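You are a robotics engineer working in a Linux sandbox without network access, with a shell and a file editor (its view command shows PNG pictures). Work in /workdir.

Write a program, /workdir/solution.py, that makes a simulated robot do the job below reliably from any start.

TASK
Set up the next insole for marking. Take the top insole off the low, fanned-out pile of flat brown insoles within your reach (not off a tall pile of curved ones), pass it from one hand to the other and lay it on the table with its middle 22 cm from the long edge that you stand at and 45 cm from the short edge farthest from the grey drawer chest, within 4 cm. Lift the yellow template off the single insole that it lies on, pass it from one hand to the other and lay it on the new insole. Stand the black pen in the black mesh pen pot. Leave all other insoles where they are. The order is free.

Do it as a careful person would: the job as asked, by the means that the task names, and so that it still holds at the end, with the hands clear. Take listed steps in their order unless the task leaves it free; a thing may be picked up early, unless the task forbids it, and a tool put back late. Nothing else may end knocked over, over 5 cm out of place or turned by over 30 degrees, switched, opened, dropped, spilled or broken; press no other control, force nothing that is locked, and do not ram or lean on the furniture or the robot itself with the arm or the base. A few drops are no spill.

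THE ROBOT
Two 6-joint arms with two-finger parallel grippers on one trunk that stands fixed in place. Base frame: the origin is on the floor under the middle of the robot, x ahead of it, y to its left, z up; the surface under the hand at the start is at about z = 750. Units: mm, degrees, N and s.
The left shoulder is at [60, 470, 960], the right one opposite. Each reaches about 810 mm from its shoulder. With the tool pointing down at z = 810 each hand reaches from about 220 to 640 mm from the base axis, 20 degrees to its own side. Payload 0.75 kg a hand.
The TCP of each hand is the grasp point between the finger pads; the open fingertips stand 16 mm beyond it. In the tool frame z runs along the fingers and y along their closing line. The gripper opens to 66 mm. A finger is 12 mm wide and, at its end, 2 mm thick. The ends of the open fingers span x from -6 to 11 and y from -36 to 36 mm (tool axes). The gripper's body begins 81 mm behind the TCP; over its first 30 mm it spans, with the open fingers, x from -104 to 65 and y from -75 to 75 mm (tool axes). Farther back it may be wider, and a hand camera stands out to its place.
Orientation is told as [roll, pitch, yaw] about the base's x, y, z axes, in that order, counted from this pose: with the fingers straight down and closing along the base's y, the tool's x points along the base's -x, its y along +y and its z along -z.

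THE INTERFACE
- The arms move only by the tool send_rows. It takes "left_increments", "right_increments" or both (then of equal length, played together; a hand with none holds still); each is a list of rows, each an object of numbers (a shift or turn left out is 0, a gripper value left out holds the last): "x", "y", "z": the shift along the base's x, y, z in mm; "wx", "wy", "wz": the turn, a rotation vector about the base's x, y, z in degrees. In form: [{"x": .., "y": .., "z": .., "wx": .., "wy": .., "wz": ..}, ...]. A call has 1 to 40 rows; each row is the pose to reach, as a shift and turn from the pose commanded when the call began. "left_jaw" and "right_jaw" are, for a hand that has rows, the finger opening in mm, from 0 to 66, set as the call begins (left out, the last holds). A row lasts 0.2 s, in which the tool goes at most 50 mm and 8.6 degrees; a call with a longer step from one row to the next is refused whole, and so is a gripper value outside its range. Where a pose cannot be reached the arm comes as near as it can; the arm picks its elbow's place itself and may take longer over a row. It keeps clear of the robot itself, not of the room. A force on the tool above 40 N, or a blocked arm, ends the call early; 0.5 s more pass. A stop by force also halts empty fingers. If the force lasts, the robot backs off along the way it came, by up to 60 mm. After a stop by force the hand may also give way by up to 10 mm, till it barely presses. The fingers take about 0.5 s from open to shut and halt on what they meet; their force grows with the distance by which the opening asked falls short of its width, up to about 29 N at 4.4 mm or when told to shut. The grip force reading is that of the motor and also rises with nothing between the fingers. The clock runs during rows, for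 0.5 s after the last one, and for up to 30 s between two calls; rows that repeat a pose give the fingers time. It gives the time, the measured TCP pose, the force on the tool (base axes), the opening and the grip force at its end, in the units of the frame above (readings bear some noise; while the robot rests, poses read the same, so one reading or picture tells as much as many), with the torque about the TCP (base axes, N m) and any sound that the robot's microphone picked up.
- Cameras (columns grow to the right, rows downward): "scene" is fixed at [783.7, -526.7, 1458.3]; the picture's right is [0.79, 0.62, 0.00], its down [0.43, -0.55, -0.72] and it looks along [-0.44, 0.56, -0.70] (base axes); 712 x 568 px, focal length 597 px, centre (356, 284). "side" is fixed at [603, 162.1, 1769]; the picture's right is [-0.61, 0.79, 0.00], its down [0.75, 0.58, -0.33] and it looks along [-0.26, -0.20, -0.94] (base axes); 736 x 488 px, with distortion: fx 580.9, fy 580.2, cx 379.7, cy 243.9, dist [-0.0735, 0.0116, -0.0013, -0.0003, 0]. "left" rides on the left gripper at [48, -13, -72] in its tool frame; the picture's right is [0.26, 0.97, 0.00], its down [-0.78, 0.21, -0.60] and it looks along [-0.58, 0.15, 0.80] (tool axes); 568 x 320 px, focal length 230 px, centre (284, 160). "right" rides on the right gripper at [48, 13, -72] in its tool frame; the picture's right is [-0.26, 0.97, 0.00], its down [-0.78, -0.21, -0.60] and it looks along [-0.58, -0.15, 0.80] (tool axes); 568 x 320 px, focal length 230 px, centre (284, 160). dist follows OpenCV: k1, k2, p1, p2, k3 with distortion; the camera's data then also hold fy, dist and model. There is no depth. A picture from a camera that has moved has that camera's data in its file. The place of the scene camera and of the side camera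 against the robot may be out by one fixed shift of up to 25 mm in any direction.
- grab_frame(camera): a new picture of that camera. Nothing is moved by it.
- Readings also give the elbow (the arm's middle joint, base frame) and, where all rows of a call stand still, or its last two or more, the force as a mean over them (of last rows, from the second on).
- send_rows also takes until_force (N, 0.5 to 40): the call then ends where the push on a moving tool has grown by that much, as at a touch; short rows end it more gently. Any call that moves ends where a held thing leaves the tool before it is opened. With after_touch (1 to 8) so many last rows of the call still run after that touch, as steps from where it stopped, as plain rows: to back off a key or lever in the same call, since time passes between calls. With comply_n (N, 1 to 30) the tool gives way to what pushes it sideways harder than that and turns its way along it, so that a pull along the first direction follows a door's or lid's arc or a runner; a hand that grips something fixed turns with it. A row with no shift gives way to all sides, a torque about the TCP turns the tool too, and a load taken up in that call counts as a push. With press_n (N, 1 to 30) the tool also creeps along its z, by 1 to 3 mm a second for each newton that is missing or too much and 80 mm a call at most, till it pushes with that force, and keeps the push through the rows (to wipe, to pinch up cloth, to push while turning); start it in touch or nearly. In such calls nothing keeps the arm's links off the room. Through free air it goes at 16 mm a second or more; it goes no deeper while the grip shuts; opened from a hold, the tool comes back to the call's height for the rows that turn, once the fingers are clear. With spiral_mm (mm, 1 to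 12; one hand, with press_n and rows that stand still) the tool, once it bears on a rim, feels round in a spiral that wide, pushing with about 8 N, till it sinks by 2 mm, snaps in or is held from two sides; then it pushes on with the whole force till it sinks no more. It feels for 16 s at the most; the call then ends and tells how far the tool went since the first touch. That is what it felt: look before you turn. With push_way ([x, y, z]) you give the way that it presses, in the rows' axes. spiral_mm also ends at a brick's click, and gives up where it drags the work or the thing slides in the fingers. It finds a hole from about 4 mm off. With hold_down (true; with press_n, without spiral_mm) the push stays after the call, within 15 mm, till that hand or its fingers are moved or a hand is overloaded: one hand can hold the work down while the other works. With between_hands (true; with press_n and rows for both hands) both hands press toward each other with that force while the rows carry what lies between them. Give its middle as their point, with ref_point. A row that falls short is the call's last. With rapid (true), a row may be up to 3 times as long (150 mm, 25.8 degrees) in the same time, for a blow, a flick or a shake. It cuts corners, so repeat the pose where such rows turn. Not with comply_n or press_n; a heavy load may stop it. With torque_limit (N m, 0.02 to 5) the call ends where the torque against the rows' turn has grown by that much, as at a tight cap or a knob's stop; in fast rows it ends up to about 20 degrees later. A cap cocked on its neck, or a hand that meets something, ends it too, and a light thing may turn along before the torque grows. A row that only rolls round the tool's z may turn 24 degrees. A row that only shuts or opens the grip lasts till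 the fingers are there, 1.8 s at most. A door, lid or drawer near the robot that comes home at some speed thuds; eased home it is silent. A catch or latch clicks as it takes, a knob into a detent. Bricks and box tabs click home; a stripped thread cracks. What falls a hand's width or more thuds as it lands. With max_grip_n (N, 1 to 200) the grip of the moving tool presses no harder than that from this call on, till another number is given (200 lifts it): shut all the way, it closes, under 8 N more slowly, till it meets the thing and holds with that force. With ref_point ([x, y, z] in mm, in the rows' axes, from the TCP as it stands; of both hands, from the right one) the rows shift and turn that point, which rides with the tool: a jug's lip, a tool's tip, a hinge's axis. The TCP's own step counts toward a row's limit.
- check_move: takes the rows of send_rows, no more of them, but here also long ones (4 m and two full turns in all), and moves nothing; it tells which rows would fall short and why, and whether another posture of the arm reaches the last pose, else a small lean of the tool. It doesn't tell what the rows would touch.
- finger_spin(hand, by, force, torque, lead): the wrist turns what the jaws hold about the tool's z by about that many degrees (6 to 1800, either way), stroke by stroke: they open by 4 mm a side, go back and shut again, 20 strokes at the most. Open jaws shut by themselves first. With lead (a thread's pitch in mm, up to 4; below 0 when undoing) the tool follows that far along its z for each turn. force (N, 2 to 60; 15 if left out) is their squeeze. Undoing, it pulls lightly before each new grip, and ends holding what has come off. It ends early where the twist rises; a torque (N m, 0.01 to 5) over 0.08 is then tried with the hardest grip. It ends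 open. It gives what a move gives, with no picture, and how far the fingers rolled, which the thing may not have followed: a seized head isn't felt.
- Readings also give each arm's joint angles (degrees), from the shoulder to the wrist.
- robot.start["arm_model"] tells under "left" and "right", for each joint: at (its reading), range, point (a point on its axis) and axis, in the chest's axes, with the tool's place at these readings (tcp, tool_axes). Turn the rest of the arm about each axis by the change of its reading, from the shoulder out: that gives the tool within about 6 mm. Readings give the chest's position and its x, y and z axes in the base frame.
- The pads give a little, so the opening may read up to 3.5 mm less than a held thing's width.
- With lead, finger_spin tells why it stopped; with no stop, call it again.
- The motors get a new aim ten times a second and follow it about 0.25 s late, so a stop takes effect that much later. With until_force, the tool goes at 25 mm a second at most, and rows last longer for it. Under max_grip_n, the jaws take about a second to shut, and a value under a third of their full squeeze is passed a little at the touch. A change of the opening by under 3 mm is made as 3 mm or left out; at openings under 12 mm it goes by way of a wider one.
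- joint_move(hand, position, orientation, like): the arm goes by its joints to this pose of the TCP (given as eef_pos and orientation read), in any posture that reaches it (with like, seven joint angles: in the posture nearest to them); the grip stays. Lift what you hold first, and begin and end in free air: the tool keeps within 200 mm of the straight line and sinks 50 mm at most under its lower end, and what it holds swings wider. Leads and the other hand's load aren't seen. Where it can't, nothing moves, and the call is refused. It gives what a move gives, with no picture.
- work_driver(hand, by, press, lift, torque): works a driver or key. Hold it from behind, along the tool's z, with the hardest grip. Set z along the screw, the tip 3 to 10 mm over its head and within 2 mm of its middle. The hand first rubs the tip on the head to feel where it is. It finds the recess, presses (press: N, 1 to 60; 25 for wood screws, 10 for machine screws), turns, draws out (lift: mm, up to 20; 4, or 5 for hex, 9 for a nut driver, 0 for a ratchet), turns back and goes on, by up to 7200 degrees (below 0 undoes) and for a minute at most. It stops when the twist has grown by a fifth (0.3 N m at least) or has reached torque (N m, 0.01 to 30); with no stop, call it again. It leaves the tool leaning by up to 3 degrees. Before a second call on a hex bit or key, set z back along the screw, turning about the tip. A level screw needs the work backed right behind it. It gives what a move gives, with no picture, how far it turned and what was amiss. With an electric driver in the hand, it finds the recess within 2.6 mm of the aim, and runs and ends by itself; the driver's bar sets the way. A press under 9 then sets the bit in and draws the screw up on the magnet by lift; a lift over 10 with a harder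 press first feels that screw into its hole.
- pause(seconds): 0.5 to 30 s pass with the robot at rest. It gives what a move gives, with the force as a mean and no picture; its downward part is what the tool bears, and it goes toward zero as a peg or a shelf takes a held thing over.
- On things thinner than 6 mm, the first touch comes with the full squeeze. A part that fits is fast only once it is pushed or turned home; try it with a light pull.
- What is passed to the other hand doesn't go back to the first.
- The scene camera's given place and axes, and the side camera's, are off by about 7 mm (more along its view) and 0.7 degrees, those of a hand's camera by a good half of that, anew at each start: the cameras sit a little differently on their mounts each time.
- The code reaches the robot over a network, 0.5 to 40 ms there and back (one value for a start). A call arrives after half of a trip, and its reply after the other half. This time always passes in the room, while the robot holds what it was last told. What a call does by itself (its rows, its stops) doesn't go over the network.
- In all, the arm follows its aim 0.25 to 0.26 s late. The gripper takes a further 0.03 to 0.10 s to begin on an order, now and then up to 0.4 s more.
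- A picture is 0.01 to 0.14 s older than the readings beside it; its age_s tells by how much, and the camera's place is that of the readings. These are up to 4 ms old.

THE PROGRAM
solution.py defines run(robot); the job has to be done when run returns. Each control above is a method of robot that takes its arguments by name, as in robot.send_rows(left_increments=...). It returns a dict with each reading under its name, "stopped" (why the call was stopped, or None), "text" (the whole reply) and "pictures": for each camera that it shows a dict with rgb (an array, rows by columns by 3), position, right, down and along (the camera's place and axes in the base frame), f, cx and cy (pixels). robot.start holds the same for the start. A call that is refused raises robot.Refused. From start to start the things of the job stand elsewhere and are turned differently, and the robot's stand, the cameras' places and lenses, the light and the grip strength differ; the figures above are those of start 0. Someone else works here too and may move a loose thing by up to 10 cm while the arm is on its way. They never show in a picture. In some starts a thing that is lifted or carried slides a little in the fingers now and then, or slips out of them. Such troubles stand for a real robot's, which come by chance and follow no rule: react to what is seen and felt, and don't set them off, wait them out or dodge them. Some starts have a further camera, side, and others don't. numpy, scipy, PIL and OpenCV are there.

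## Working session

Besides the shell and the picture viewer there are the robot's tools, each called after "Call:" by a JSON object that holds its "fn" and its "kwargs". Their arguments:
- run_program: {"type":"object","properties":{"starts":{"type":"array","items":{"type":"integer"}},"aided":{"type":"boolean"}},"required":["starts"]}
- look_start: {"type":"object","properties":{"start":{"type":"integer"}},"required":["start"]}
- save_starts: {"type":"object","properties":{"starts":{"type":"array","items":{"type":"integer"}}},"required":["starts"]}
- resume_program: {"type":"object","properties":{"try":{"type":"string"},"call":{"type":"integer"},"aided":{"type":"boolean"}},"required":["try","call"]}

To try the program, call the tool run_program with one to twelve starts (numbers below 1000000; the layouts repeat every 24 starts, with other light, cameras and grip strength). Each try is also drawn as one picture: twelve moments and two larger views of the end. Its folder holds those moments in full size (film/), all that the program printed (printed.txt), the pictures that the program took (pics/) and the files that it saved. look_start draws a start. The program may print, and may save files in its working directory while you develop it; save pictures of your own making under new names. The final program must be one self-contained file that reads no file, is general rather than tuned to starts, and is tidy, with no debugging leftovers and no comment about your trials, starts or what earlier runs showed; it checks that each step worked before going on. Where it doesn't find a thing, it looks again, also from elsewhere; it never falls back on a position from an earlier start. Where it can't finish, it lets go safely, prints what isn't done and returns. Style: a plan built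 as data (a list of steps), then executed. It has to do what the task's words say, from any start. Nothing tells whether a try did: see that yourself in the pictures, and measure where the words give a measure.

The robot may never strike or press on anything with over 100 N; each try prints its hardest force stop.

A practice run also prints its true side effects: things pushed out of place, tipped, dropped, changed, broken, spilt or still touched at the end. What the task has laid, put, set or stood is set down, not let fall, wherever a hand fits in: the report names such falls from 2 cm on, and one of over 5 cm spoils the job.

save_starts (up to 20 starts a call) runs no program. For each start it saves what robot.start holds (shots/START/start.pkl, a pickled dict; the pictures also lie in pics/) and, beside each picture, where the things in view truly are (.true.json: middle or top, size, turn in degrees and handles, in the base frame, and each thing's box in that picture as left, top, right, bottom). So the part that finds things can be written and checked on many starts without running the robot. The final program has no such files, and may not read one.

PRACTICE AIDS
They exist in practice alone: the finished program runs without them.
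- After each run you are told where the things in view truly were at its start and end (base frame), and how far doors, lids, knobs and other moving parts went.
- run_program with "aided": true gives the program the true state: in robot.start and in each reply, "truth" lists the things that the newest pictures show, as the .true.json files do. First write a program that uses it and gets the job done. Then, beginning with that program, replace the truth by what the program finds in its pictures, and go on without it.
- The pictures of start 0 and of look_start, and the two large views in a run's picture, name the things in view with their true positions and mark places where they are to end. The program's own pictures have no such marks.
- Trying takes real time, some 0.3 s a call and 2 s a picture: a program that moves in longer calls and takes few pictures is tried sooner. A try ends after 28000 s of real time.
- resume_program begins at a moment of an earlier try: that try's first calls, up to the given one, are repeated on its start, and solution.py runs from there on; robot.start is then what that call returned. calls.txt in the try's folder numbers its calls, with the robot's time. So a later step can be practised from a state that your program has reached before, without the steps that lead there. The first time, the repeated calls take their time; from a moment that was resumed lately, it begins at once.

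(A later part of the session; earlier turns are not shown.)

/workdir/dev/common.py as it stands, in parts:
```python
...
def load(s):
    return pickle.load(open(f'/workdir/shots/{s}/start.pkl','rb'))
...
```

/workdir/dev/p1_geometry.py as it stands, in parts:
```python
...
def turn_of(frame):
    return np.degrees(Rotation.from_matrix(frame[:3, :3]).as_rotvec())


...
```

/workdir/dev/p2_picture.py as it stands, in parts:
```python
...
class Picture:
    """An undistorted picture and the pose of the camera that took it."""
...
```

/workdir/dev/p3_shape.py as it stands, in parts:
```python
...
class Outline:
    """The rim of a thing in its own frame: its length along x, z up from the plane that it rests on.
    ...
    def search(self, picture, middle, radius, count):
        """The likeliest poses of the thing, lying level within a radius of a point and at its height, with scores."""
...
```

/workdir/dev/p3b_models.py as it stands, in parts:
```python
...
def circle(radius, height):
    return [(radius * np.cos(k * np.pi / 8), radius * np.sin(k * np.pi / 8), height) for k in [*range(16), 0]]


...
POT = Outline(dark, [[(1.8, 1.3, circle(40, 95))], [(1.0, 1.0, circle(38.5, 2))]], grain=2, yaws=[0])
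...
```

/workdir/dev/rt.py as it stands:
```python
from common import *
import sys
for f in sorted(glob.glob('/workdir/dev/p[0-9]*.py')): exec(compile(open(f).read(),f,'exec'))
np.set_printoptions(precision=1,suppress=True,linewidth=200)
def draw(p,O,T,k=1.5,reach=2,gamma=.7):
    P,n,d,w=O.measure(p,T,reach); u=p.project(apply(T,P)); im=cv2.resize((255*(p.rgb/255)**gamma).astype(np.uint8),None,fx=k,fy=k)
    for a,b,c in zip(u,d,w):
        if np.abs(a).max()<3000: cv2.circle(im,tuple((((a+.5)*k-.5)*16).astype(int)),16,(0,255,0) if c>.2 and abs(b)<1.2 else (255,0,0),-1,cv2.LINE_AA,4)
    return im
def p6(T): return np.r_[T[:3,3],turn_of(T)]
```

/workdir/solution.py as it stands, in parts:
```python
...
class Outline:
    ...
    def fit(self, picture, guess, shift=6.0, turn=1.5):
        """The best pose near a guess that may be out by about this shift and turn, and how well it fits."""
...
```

View /workdir/view/z.png

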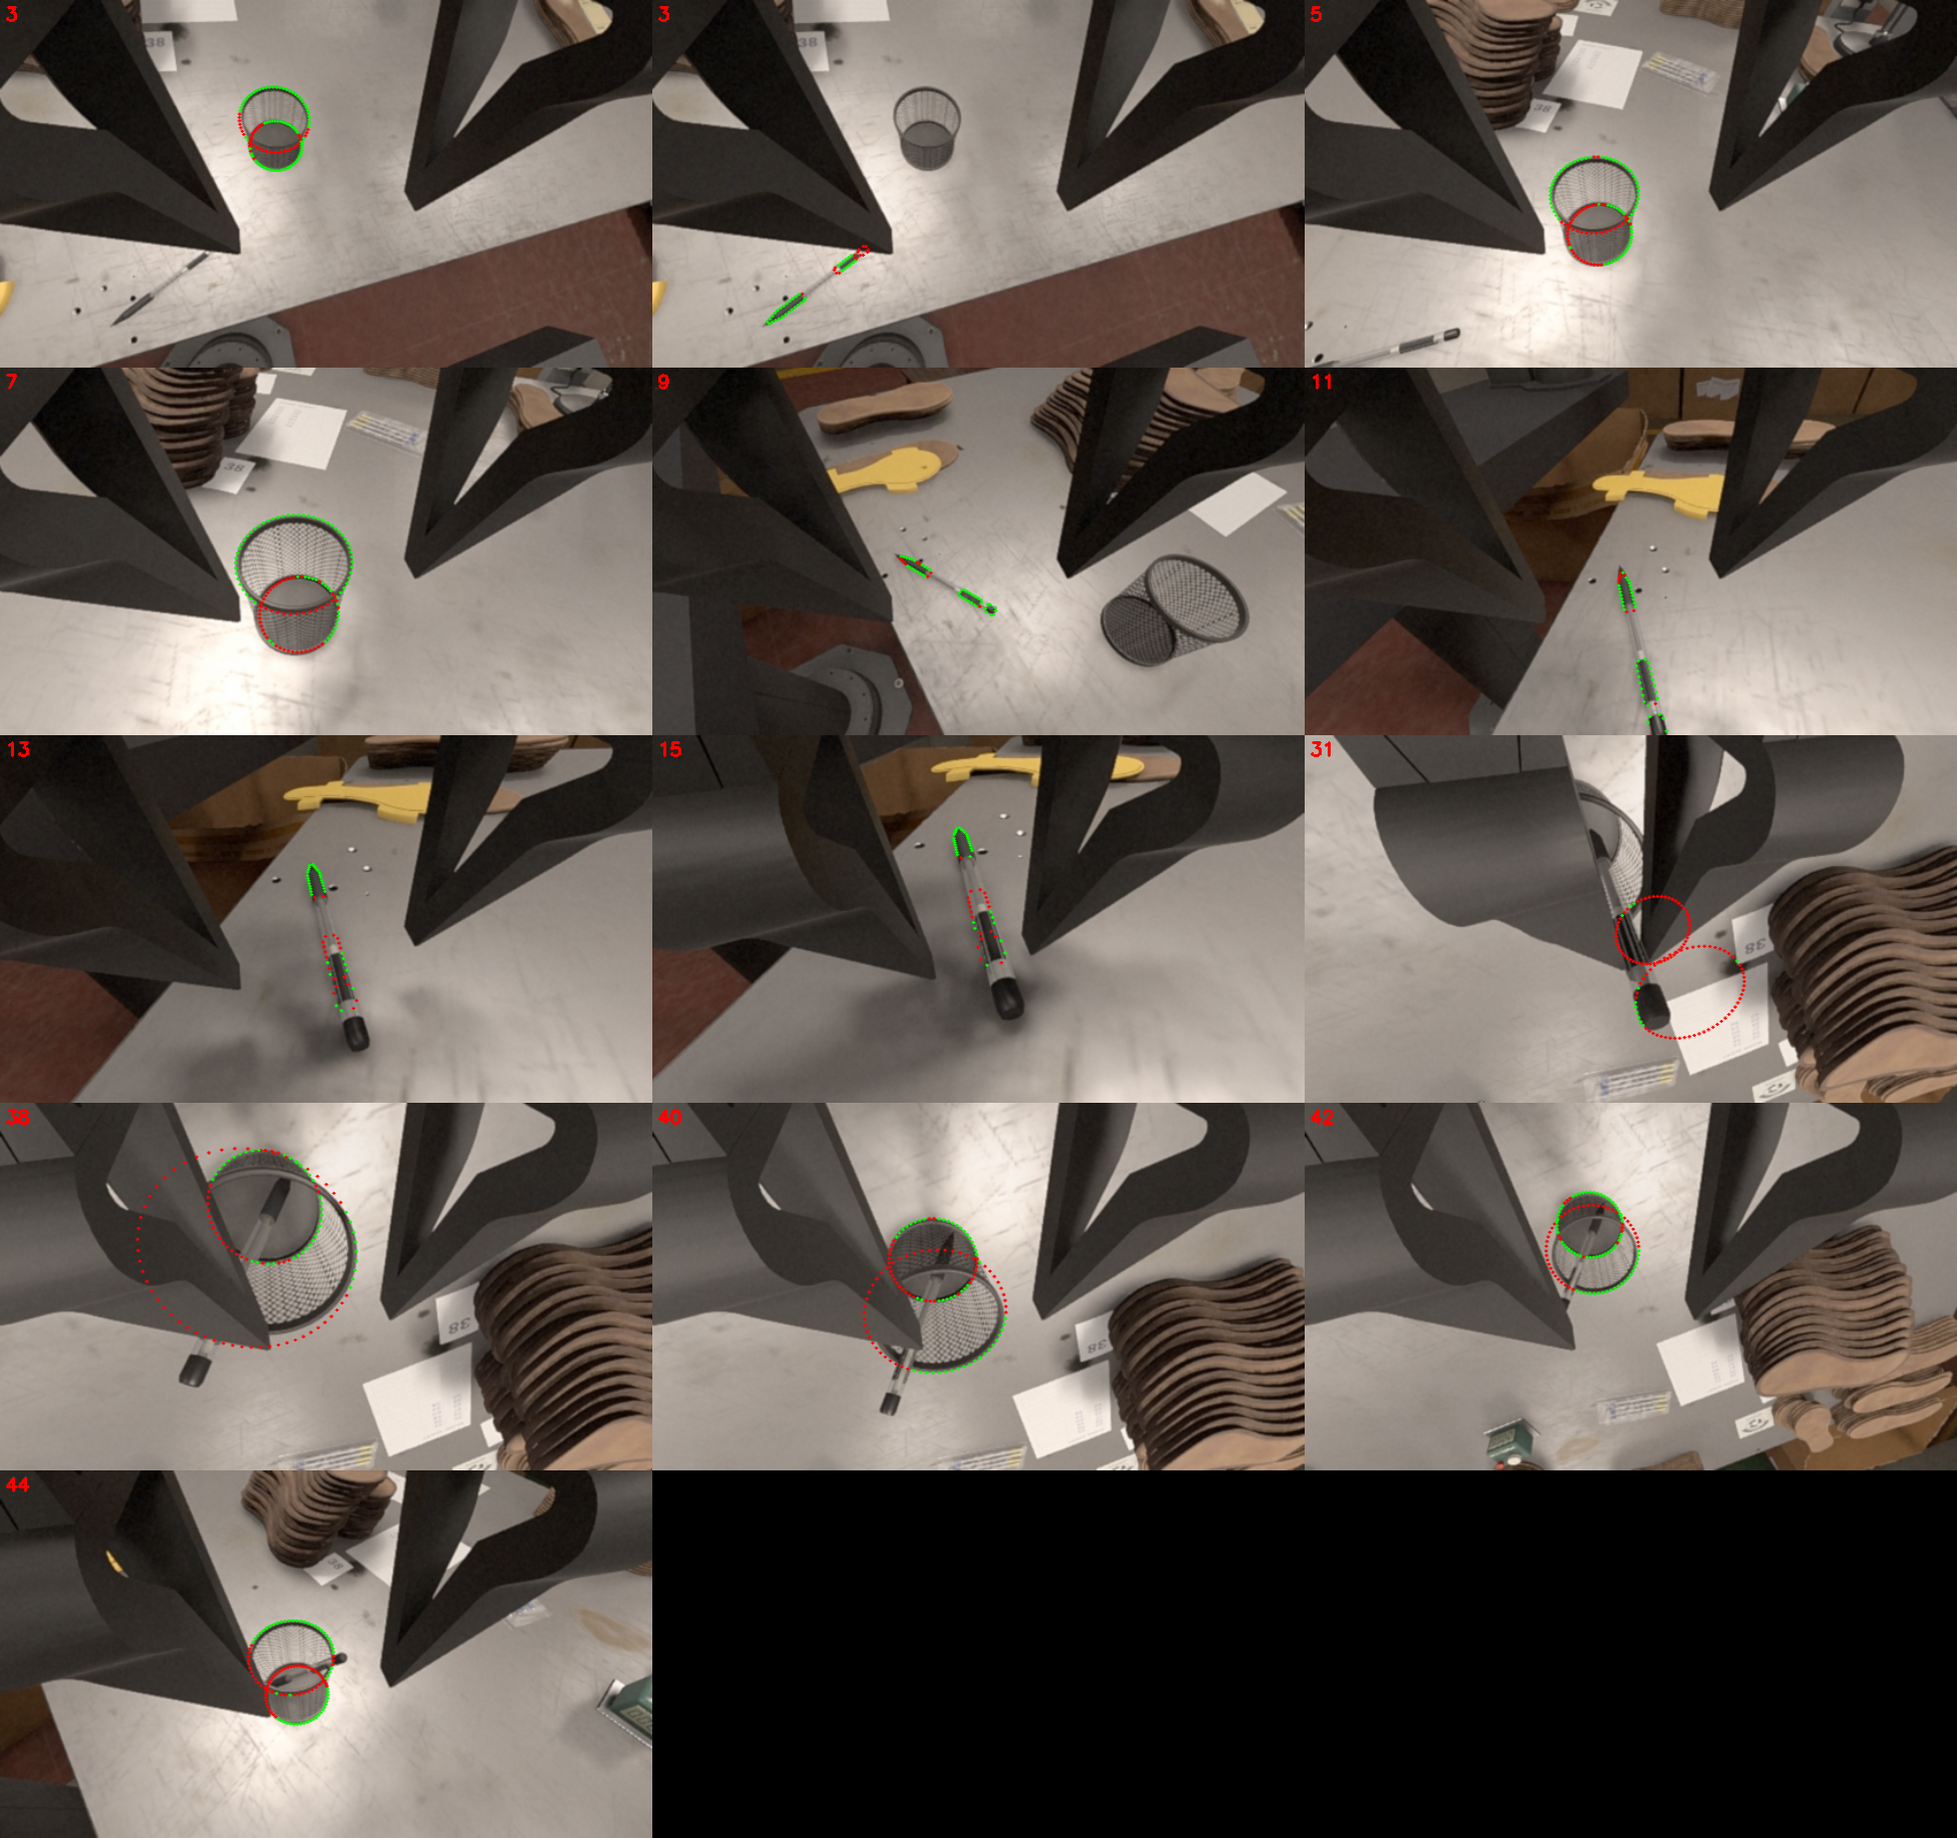

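```bash
cd /workdir/dev; cat > g5.py <<'E'
from rt import *
V=[]
for r in ('015_start2','015_start7','015_start16'):
    F,M,PICS=pickle.load(open(f'/workdir/runs/{r}/fits.pkl','rb'))
    for name,num,raw,P,us,g,T,q,tr in F:
        if num in (3,5,7,40,42,44):
            p=Picture(raw); p.pose=P; p.usable=us
            c=np.array(tr['pen pot']['centre'])*(1,1,0)+(0,0,750); V.append((p,POT.search(p,c,100,1)[0][0],c))
for rt_,zt,rb,zb in ((40,95,38.5,2),(40,95,40,2),(40,95,40,2.5),(40,95,39.5,2),(40.5,95,40,2),(40,95,41,2),(40.5,95,41,2),(40,94,40,2),(40,96,40,2)):
    O=Outline(dark, [[(1.8, 1.3, circle(rt_, zt))], [(1.0, 1.0, circle(rb, zb))]], grain=2, yaws=[0])
    f=[O.fit(p,T,(15,15,15),(4,4,.01)) for p,T,c in V]
    print(rt_,zt,rb,zb,np.mean([q for T,q in f]).round(3),np.array([T[2,3]-750 for T,q in f]))
    if (rt_,zt,rb,zb)==(40,95,40,2): print(np.array([turn_of(T)[:2] for T,q in f]).T)
E
python3 g5.py
```

```text
40 95 38.5 2 0.61 [21.5 16.3  5.  15.9 21.2 13.8 14.3  4.4  3.5  0.9 14.4  6.2 17.2 14.1  5.4 -3.1  5.2 18.3]
40 95 40 2 0.734 [11.7  7.   5.8  4.8  8.8  7.4  6.1  6.5  3.3  2.   5.6  6.2  8.6  9.   6.3 -8.2 -7.8 14.6]
[[ 2.2  0.8  0.6 -3.3 -3.7  2.2 -0.7  1.4  1.1  2.4  2.3  2.   4.4  5.1  4.6  2.   2.3  6.6]
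 [-3.4 -2.2 -1.8 -0.9 -1.3 -2.2 -2.1 -1.9 -0.7 -1.6 -2.1 -1.2 -0.6 -1.1 -0.7 -0.   1.4 -1.4]]
40 95 40 2.5 0.74 [11.8  7.   5.7  5.   8.7  5.8  6.4  5.7  3.4  2.1  5.6  6.5  8.5  8.5  6.2 -8.4 -8.  14.2]
40 95 39.5 2 0.697 [13.   8.3  8.1  4.1 10.  10.3  8.   4.   3.6  2.2  7.7  7.9 10.2 10.7  9.2 -6.3 -6.9 16.5]
40.5 95 40 2 0.707 [ 9.7  5.6  4.1  5.6  8.4  7.1  5.1  2.2  2.1  1.1  3.6  6.3  7.3  6.4  5.5 -8.3 -8.6 11.1]
40 95 41 2 0.766 [  7.9   5.    4.    4.    6.8   3.    3.6   3.2   2.9   1.5   4.1   4.7   4.4   6.6   5.3  -9.6 -10.4  10.8]
40.5 95 41 2 0.765 [  5.9   3.2   2.7   2.9   4.7   1.    1.7   1.9   1.9   0.6   2.1   3.2   2.5   5.1   4.1 -10.8 -12.2   9.6]
40 94 40 2 0.742 [12.6  8.1  6.5  5.5  9.6  7.2  7.5  6.6  4.5  3.1  7.5  8.1  9.2  9.5  7.2 -7.4 -7.  15.2]
40 96 40 2 0.72 [11.3  5.9  4.4  3.   7.8  6.9  4.8  2.6  2.1  0.9  5.   5.8  8.1  8.2  5.2 -8.7 -8.5 13.8]
```

```bash
cd /workdir/dev && ls -la && cat build.sh && cat p1_geometry.py && cat p2_picture.py
```

```text
total 179316
drwxr-xr-x 2 agent agent     4096 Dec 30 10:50 .
drwxr-xr-x 8 agent agent     4096 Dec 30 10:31 ..
-rw-r--r-- 1 agent agent     3996 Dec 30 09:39 ba.py
-rw-r--r-- 1 agent agent      660 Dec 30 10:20 ba2.py
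-rw-r--r-- 1 agent agent     1177 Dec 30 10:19 ba3.py
-rwxr-xr-x 1 agent agent      200 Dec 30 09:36 build.sh
-rw-r--r-- 1 agent agent     3324 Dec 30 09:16 calib.py
-rw-r--r-- 1 agent agent     1995 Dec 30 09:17 calib2.py
-rw-r--r-- 1 agent agent 94139686 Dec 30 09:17 cams.pkl
-rw-r--r-- 1 agent agent 89242319 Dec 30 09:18 cams2.pkl
-rw-r--r-- 1 agent agent     1942 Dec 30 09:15 common.py
-rw-r--r-- 1 agent agent      362 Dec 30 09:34 conv.py
-rw-r--r-- 1 agent agent     3044 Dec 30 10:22 dbg.py
-rw-r--r-- 1 agent agent      954 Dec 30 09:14 e1.py
-rw-r--r-- 1 agent agent     1510 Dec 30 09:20 e2.py
-rw-r--r-- 1 agent agent     1372 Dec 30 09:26 e3.py
-rw-r--r-- 1 agent agent     3023 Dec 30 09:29 fingers.py
-rw-r--r-- 1 agent agent     1026 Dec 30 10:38 g1.py
-rw-r--r-- 1 agent agent      381 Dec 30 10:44 g2.py
-rw-r--r-- 1 agent agent      579 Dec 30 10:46 g3.py
-rw-r--r-- 1 agent agent      922 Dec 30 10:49 g4.py
-rw-r--r-- 1 agent agent      867 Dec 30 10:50 g5.py
-rw-r--r-- 1 agent agent     1914 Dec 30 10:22 p1_geometry.py
-rw-r--r-- 1 agent agent     6192 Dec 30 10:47 p2_picture.py
-rw-r--r-- 1 agent agent     7030 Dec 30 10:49 p3_shape.py
-rw-r--r-- 1 agent agent     3230 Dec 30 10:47 p3b_models.py
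-rw-r--r-- 1 agent agent     9032 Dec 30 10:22 p4_arm.py
-rw-r--r-- 1 agent agent     1048 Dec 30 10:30 pen1.py
-rw-r--r-- 1 agent agent      599 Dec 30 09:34 rt.py
-rw-r--r-- 1 agent agent      902 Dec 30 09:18 shape1.py
-rw-r--r-- 1 agent agent     2235 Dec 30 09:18 shape2.py
-rw-r--r-- 1 agent agent     5124 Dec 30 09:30 shapefit.py
-rw-r--r-- 1 agent agent     3405 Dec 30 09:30 shapes.pkl
-rw-r--r-- 1 agent agent      972 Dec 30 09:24 shelf.py
-rw-r--r-- 1 agent agent      985 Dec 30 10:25 show.py
-rw-r--r-- 1 agent agent      479 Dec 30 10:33 showv.py
-rw-r--r-- 1 agent agent      953 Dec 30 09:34 t1.py
-rw-r--r-- 1 agent agent      920 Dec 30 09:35 t2.py
-rw-r--r-- 1 agent agent      315 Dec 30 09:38 t3.py
-rw-r--r-- 1 agent agent      397 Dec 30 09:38 t4.py
-rw-r--r-- 1 agent agent      676 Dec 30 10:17 t5.py
-rw-r--r-- 1 agent agent      374 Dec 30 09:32 v1.py
-rw-r--r-- 1 agent agent      509 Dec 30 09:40 x0.py
-rw-r--r-- 1 agent agent     3071 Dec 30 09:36 x1.py
-rw-r--r-- 1 agent agent     2949 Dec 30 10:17 x2.py
-rw-r--r-- 1 agent agent      869 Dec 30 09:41 x3.py
-rw-r--r-- 1 agent agent     1282 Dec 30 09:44 x4.py
-rw-r--r-- 1 agent agent      521 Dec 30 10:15 x5.py
-rw-r--r-- 1 agent agent     2637 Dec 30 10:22 x6.py
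-rw-r--r-- 1 agent agent     2079 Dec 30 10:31 x7.py
-rw-r--r-- 1 agent agent     2949 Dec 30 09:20 xlib.py
-rw-r--r-- 1 agent agent      607 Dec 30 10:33 z1.py
-rw-r--r-- 1 agent agent      888 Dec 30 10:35 z2.py
#!/bin/bash
cd /workdir/dev
if [ "$1" = final ]; then cat p[0-9]*.py > ../solution.py; else cat p[0-9]*.py $1 dbg.py > ../solution.py; fi
python3 -m py_compile ../solution.py && rm -rf ../__pycache__
import copy

import cv2
import numpy as np
from scipy import ndimage
from scipy.interpolate import CubicSpline
from scipy.spatial.transform import Rotation

# Lengths are in mm and angles in degrees. A pose is a 4 x 4 matrix, in the base frame unless said otherwise.


# ---------------------------------------------------------------- poses

def pose(shift=(0, 0, 0), turn=(0, 0, 0)):
    """The pose with this position and this rotation vector."""
    result = np.eye(4)
    result[:3, :3] = cv2.Rodrigues(np.radians(np.asarray(turn, float)))[0]
    result[:3, 3] = shift
    return result


def shifted(x=0.0, y=0.0, z=0.0):
    return pose((x, y, z))


def turned(x=0.0, y=0.0, z=0.0):
    return pose(turn=(x, y, z))


def inverse(frame):
    result = np.eye(4)
    result[:3, :3] = frame[:3, :3].T
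    result[:3, 3] = -frame[:3, :3].T @ frame[:3, 3]
    return result


def apply(frame, points):
    return np.asarray(points, float) @ frame[:3, :3].T + frame[:3, 3]


def turn_of(frame):
    return np.degrees(Rotation.from_matrix(frame[:3, :3]).as_rotvec())


def difference(start, end):
    """The shift and the turn, in base axes, that lead from one pose to another."""
    return np.r_[end[:3, 3] - start[:3, 3], turn_of(end @ inverse(start))]


def moved(frame, step):
    """The pose after a shift and a turn about its own origin, both in base axes."""
    result = pose(turn=step[3:]) @ frame
    result[:3, 3] = frame[:3, 3] + step[:3]
    return result


def heading(frame):
    return np.degrees(np.arctan2(frame[1, 0], frame[0, 0]))


def level(position, yaw):
    return pose(position, (0, 0, yaw))


def wrapped(angle):
    return (angle + 180.0) % 360.0 - 180.0


def length(vector):
    return np.linalg.norm(vector, axis=-1)


def unit(vector):
    return vector / (length(vector)[..., None] + 1e-12)


def ramp(value, zero, one):
    return np.clip((value - zero) / (one - zero), 0.0, 1.0)


# ---------------------------------------------------------------- pictures

def camera_pose(data):
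    frame = np.eye(4)
    axes = np.array([data["right"], data["down"], data["along"]], float).T
    frame[:3, :3] = Rotation.from_matrix(axes).as_matrix()
    frame[:3, 3] = data["position"]
    return frame


class Picture:
    """An undistorted picture and the pose of the camera that took it."""

    def __init__(self, data):
        self.focal = np.array([data["f"], data.get("fy", data["f"])], float)
        self.centre = np.array([data["cx"], data["cy"]], float)
        self.pose = camera_pose(data)
        rgb = np.ascontiguousarray(data["rgb"], np.uint8)
        if data.get("dist") is not None:
            matrix = np.array([[self.focal[0], 0, self.centre[0]], [0, self.focal[1], self.centre[1]], [0, 0, 1]])
            rgb = cv2.undistort(rgb, matrix, np.array(data["dist"], float))
        self.rgb = cv2.GaussianBlur(rgb.astype(np.float32), (0, 0), 0.6)
        self.usable = np.ones(rgb.shape[:2], np.uint8)

    @property
    def eye(self):
        return self.pose[:3, 3]

    def project(self, points):
        local = apply(inverse(self.pose), points)
        return local[..., :2] / np.maximum(local[..., 2:], 1.0) * self.focal + self.centre

    def rays(self, pixels):
        flat = (np.asarray(pixels, float) - self.centre) / self.focal
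        return unit(np.concatenate([flat, np.ones_like(flat[..., :1])], -1) @ self.pose[:3, :3].T)

    def on_plane(self, pixels, height):
        rays = self.rays(pixels)
        return self.eye + rays * ((height - self.eye[2]) / rays[..., 2:])

    def sample(self, pixels, layer=None):
        """The values at these pixels (an array of rows by columns by 2); zero outside the picture."""
        pixels = np.clip(pixels, -9999, 9999).astype(np.float32)
        return cv2.remap(self.rgb if layer is None else layer, pixels, None, cv2.INTER_LINEAR)

    def shows(self, pixels):
        return self.sample(pixels, np.pad(self.usable[1:-1, 1:-1], 1).astype(np.float32)) > 0.99


def hues(rgb):
    """The logarithms of red over green and of green over blue, which shade leaves alone."""
    logs = np.log(rgb + 4.0)
    return logs[..., 0] - logs[..., 1], logs[..., 1] - logs[..., 2]


def brown(rgb):
    red, green = hues(rgb)
    return (ramp(red + green, 0.20, 0.36) * ramp(green, 0.62, 0.50) * ramp(red - green, 0.30, 0.18)
            * ramp(rgb[..., 0], 30, 50))


def yellow(rgb):
    red, green = hues(rgb)
    return ramp(green, 0.42, 0.58) * ramp(red, 0.50, 0.38) * ramp(rgb[..., 0], 70, 105)


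def grey(rgb):
    red, green = hues(rgb)
    return ramp(np.abs(red + green - 0.05), 0.34, 0.24)


def tabletop(rgb):
    """The table and the flat things on it."""
    return np.maximum(ramp(rgb[..., 2], 45, 72), yellow(rgb) * ramp(rgb[..., 0], 140, 170))


def dark(rgb):
    """What is not as light as the bare table near it."""
    light = rgb.mean(-1) * grey(rgb)
    table = cv2.dilate(cv2.medianBlur(light.astype(np.uint8), 9), np.ones((17, 17)))
    return ramp(light / np.maximum(table, 70), 0.82, 0.60)


def find_edges(picture, pixels, normals, reach, colour):
    """Looks along each outward normal for the place where this colour ends.

    Gives the distances in pixels and, from 0 to 1, how clear each edge is."""
    spacing, side = 0.5, 5
    half = int(reach / spacing)
    steps = np.arange(-half - side, half + side + 1) * spacing
    path = pixels[:, None] + normals[:, None] * steps[:, None]
    rgb, shown = picture.sample(path), picture.shows(path)
    match = colour(rgb)
    inner, outer, middle = slice(0, -2 * side), slice(2 * side, None), slice(side, -side)
    change = rgb[:, outer] - rgb[:, inner]
    slope = np.maximum((np.gradient(rgb, axis=1)[:, middle] * unit(change)).sum(-1), 0)
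    clarity = match[:, inner] * (1 - match[:, outer]) * shown[:, inner] * shown[:, outer] * ramp(length(change), 8, 35)
    score = slope / (length(change) + 30) * clarity * np.exp(-0.5 * (steps[middle] / (reach + 1)) ** 2)
    rows, best = np.arange(len(pixels)), np.clip(score.argmax(1), 1, 2 * half - 1)
    before, peak, after = (slope[rows, best + k] for k in (-1, 0, 1))
    fraction = np.clip(0.5 * (before - after) / np.minimum(before - 2 * peak + after, -1e-6), -1, 1)
    return steps[middle][best] + fraction * spacing, clarity[rows, best] * (score[rows, best] > 0.03)


def find_ridges(picture, pixels, across, along, reach):
    """Looks for the middle of a light band; across and along are the pixels that one mm makes at each place.

    Gives the distances in mm and, from 0 to 1, how clear each band is."""
    spacing, side = 0.25, 12
    half = int(reach / spacing)
    steps = np.arange(-half - side, half + side + 1) * spacing
    path = pixels[:, None] + across[:, None] * steps[:, None]
    light = sum(np.log(picture.sample(path + along[:, None] * k).sum(-1) + 12) for k in (-3, -1, 1, 3)) / 4
    light = ndimage.gaussian_filter1d(light, 0.7 / spacing, axis=1)
    height = light[:, side:-side] - (light[:, :-2 * side] + light[:, 2 * side:]) / 2
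    rows = np.arange(len(pixels))
    best = (height * np.exp(-0.5 * (steps[side:-side] / (reach + 1)) ** 2)).argmax(1)
    inside = (best > 0) & (best < 2 * half) & picture.shows(path).all(1)
    return steps[side:-side][best], ramp(height[rows, best], 0.01, 0.08) * inside


def adjusted(picture, frame, guess, spread, points, normals, gaps, weights):
    """One least-squares step that moves a thing's points onto the edges found for them.

    spread tells how far (three shifts, three turns) the pose may be from the guess."""
    seen = picture.project(apply(frame, points))
    slopes = np.array([((picture.project(apply(moved(frame, step), points)) - seen) * normals).sum(1)
                       for step in 0.01 * np.eye(6)]).T / 0.01
    pull = np.asarray(spread, float) ** -2
    system = (slopes.T * weights) @ slopes + np.diag(pull)
    return moved(frame, np.linalg.solve(system, slopes.T @ (gaps * weights) + pull * difference(frame, guess)))


def trust(gaps, reach):
    """Weights that let far edges count little."""
    return 1 / (1 + (gaps / max(0.6, reach / 2.5)) ** 2) ** 2 / max(0.7, reach / 2) ** 2
```

```bash
cd /workdir/dev && cat p3_shape.py && cat p3b_models.py
```

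```text
# ---------------------------------------------------------------- flat things, found by their outline

class Outline:
    """The rim of a thing in its own frame: its length along x, z up from the plane that it rests on.

    It has one or more parts, all of which must be seen. A part is a list of stretches, and a stretch is
    (rounding of the edge, half height of its wall, points counterclockwise)."""

    def __init__(self, colour, parts, grain, yaws=range(-180, 180, 6), band=None):
        self.colour, self.grain, self.yaws, self.band = colour, grain, yaws, band
        points, tangents, traits = [], [], []
        for part, stretches in enumerate(parts):
            for rounding, wall, corners in stretches:
                run = np.r_[0, np.cumsum(length(np.diff(corners, axis=0)))]
                curve = CubicSpline(run, corners, bc_type="periodic" if corners[0] == corners[-1] else "natural")
                at = np.linspace(2, run[-1] - 2, max(2, int(run[-1] / 4)))
                points.append(curve(at))
                tangents.append(unit(curve(at, 1)))
                traits += [(part, rounding, wall)] * len(at)
        self.points, self.tangents = np.vstack(points), np.vstack(tangents)
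        self.part, self.rounding, self.wall = np.array(traits).T
        self.normals = unit(np.cross(self.tangents, (0, 0, 1)))

    def scaled(self, factors):
        """The outline of the same thing, squashed or stretched along its axes."""
        other = copy.copy(self)
        other.points, other.tangents = self.points * factors, unit(self.tangents * factors)
        other.normals = unit(np.cross(other.tangents, (0, 0, 1)))
        return other

    def stencil(self, part, yaw):
        """A filter for maps of the table that answers where this part of the rim has the colour inside it."""
        half = int(length(self.points[:, :2]).max() / self.grain) + 4
        kernel = np.zeros((2 * half + 1,) * 2, np.float32)
        points, normals = self.points[self.part == part], self.normals[self.part == part]
        for offset, weight in ((-1.1, 1), (1.6, -1)):
            cells = apply(turned(z=yaw), points / self.grain + offset * normals)[:, :2].round().astype(int)
            np.add.at(kernel, tuple(cells.T + half), weight / len(points))
        return kernel

    def search(self, picture, middle, radius, count):
        """The likeliest poses of the thing, lying level within a radius of a point and at its height, with scores."""
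        extent = radius + length(self.points[:, :2]).max() + 10
        axes = [np.arange(max(middle[0] - extent, 100), middle[0] + extent, self.grain),
                np.arange(middle[1] - extent, middle[1] + extent, self.grain), [middle[2]]]
        ground = np.stack(np.meshgrid(*axes, indexing="ij"), -1)[:, :, 0]
        maps = {}
        for part in np.unique(self.part):
            pixels = picture.project(ground + (0, 0, self.points[self.part == part, 2].mean()))
            maps[part] = np.float32((self.colour(picture.sample(pixels)) - 0.5) * picture.shows(pixels))
        near, peaks, found = length(ground - middle) < radius, [], []
        for yaw in self.yaws:
            score = near * np.min([cv2.filter2D(layer, -1, self.stencil(part, yaw), borderType=cv2.BORDER_CONSTANT)
                                   for part, layer in maps.items()], 0)
            tops = (score > 0.12) & (score == cv2.dilate(score, np.ones((9, 9))))
            peaks += sorted(zip(score[tops], map(tuple, ground[tops]), [yaw] * tops.sum()))[-count:]
        for score, place, yaw in sorted(peaks, reverse=True):
            frame = level(place, yaw)
            if len(found) < count and all(length(difference(frame, other)) > 25 for other, _ in found):
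                found.append((frame, score))
        return found

    def silhouette(self, picture, frame):
        """The points of the rim that form its edge in the picture, their pixels, and the outward normals there."""
        eye = apply(inverse(frame), picture.eye)
        outward = unit(np.cross(self.tangents, eye - self.points))
        outward *= np.sign(eye[2] - self.points[:, 2:])
        rim = self.points + (outward - self.normals) * self.rounding[:, None]
        rim[:, 2] += self.wall * np.clip(8 * outward[:, 2], -1, 1)
        pixels = picture.project(apply(frame, rim))
        along = unit(picture.project(apply(frame, rim + self.tangents)) - pixels)
        normals = np.c_[along[:, 1], -along[:, 0]]
        side = ((picture.project(apply(frame, rim + outward)) - pixels) * normals).sum(1)
        return rim, pixels, normals * np.sign(side)[:, None]

    def measure(self, picture, frame, reach):
        """The rim's points, their normals in the picture, the gaps to the edges found, and how clear these are.

        Where the rim lies on something of its own colour, the light band along it stands in for its edge."""
        points, pixels, normals = self.silhouette(picture, frame)
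        gaps, clarity = find_edges(picture, pixels, normals, reach, self.colour)
        if self.band is not None and reach <= 3:
            band = self.points - self.normals * self.band[0] + (0, 0, self.band[1])
            middle, across, along = (picture.project(apply(frame, band + k)) for k in (0, self.normals, self.tangents))
            across, along = across - middle, along - middle
            offsets, light = find_ridges(picture, middle, across, along, reach)
            backed = self.colour(picture.sample(pixels[:, None] + 4 * normals[:, None]))[:, 0] > 0.5
            use = backed & (clarity < 0.3)
            points[use], clarity[use] = band[use], 0.6 * light[use]
            gaps[use] = (offsets * (across * normals).sum(1))[use]
        return points, normals, gaps, clarity

    def refined(self, picture, frame, guess, spread, reaches):
        """The pose that the edges lead to from a first one, and the share of the rim in view that bears it out."""
        for reach in reaches:
            points, normals, gaps, clarity = self.measure(picture, frame, reach)
            frame = adjusted(picture, frame, guess, spread, points, normals, gaps, clarity * trust(gaps, reach))
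        points, _, gaps, clarity = self.measure(picture, frame, 2)
        shown = picture.shows(picture.project(apply(frame, points))[None])
        return frame, (ramp(clarity, 0.05, 0.25) * ramp(np.abs(gaps), 1.8, 0.8)).sum() / max(shown.sum(), 0.4 * len(points))

    def fit(self, picture, guess, shift=6.0, turn=1.5):
        """The best pose near a guess that may be out by about this shift and turn, and how well it fits."""
        spread = np.r_[np.broadcast_to(shift, 3), np.broadcast_to(turn, 3)]
        fine = (4, 3, 3, 2, 2)
        rough, _ = self.refined(picture, guess, guess, spread, (30, 24, 18, 12, 8, 6))
        ray = unit(rough[:3, 3] - picture.eye)
        starts = [guess] + [shifted(*ray * k) @ rough for k in (0, -4, 4, -8, 8, -14, 14)]
        return max((self.refined(picture, start, guess, spread, fine) for start in starts), key=lambda found: found[1])


INSOLE_RIM = [
    (127.0, 3.7), (122.4, 20.1), (109.2, 32.8), (90.5, 42.8), (66.5, 46.3), (41.4, 43.5), (21.6, 35.9), (3.8, 28.8),
    (-13.6, 25.2), (-31.0, 25.2), (-53.5, 27.9), (-76.0, 30.1), (-93.6, 29.5), (-111.0, 23.7), (-121.9, 12.2),
    (-125.2, -0.1), (-123.2, -10.9), (-114.4, -23.3), (-98.4, -31.0), (-78.5, -33.3), (-56.0, -32.9), (-31.0, -33.0),
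    (-8.6, -34.7), (11.4, -38.9), (31.4, -43.6), (54.0, -45.8), (77.0, -43.4), (97.6, -36.1), (113.4, -24.6),
    (122.7, -10.9), (127.0, 3.7)]


def arch(x):
    """The height of the middle of an insole's edge over the plane that it rests on."""
    return 3.0 + 5.0 * np.sin(np.pi * ramp(x, -127, 35)) ** 2


INSOLE = Outline(brown, [[(2.2, 0.67, [(x, y, arch(x)) for x, y in INSOLE_RIM])]], grain=4, band=(3.3, 2.7))
TEMPLATE = Outline(yellow, [[
    (0.8, 0, [(59.7, -37.1, 9.5), (73.5, -37.1, 9.0), (90.0, -32.3, 9.4), (102.5, -25.4, 9.5), (111.8, -14.3, 9.5),
              (114.8, 1.4, 9.4), (110.0, 17.0, 9.1), (100.3, 27.6, 8.9), (91.4, 33.2, 8.2)]),
    (0.8, 0, [(91.1, 33.2, 9.1), (90.5, 43.2, 8.7)]),
    (1.0, 2.8, [(89.9, 44.7, 4.3), (71.0, 49.6, 2.9), (47.7, 50.6, 4.0)]),
    (0.8, 0, [(47.2, 48.9, 8.1), (47.3, 40.2, 8.4)]),
    (0.8, 0, [(46.6, 40.3, 8.3), (29.5, 35.6, 8.2), (10.1, 27.7, 8.8), (-9.4, 21.7, 9.6), (-26.8, 20.0, 10.2),
              (-43.4, 20.5, 10.3)]),
    (0.8, 0, [(-44.0, 20.3, 11.4), (-44.5, 36.5, 11.0)]),
    (1.0, 2.8, [(-45.2, 37.6, 6.8), (-65.0, 37.2, 6.5)]),
    (0.8, 0, [(-65.1, 35.7, 10.3), (-64.9, 21.4, 10.8)]),
    (0.8, 0, [(-65.6, 21.5, 8.5), (-84.7, 21.7, 8.6), (-99.6, 20.2, 7.3), (-110.9, 12.2, 7.0), (-114.0, -1.2, 6.9),
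              (-108.2, -13.4, 7.3), (-95.9, -18.8, 7.8), (-79.8, -18.9, 9.0)]),
    (0.8, 0, [(-79.8, -19.9, 8.8), (-79.2, -34.4, 9.4)]),
    (1.0, 2.4, [(-77.9, -35.6, 4.7), (-51.4, -33.9, 4.4)]),
    (0.8, 0, [(-52.6, -32.0, 10.2), (-52.9, -17.7, 10.0)]),
    (0.8, 0, [(-51.2, -16.9, 10.4), (-28.8, -14.7, 10.4), (-8.6, -15.3, 9.5), (6.7, -18.8, 9.0), (16.4, -23.0, 9.0)]),
    (0.8, 0, [(15.9, -24.2, 7.7), (17.2, -33.6, 8.5)]),
    (1.0, 2.8, [(18.8, -36.8, 3.9), (39.4, -44.9, 3.6), (60.4, -49.6, 3.7)]),
    (0.8, 0, [(59.4, -47.0, 8.7), (58.7, -37.5, 8.5)])]], grain=4)


def pen_side(side):
    """One side of the pen's dark cap, label, grip and cone, with the ends of the first two."""
    flanks = [(4.9, -75, 4.9, -64, 4.9), (4.5, -56, 4.5, -27, 4.5), (5.2, 22, 5.2, 56, 5.2), (2.5, 56, 5.0, 72, 1.0)]
    ends = [(-75, 4.9), (-56, 4.5), (22, 5.2)] if side > 0 else [(-64, 4.9), (-27, 4.5)]
    return ([(rounding, 0, [(x1, side * y1, 5), (x0, side * y0, 5)][::side]) for rounding, x0, y0, x1, y1 in flanks]
            + [(0, 2, [(x, side * y, 5), (x, -side * y, 5)]) for x, y in ends])


def circle(radius, height):
    return [(radius * np.cos(k * np.pi / 8), radius * np.sin(k * np.pi / 8), height) for k in [*range(16), 0]]


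PEN = Outline(dark, [pen_side(1), pen_side(-1)], grain=2.5, yaws=range(-180, 180, 4))
POT = Outline(dark, [[(1.8, 1.3, circle(40, 95))], [(1.0, 1.0, circle(38.5, 2))]], grain=2, yaws=[0])
CORNER = Outline(tabletop, [[(0, 0, [(0, -50, 0), (0, -250, 0)])], [(0, 0, [(250, 0, 0), (50, 0, 0)])]],
                 grain=5, yaws=range(-30, 31, 3))
```

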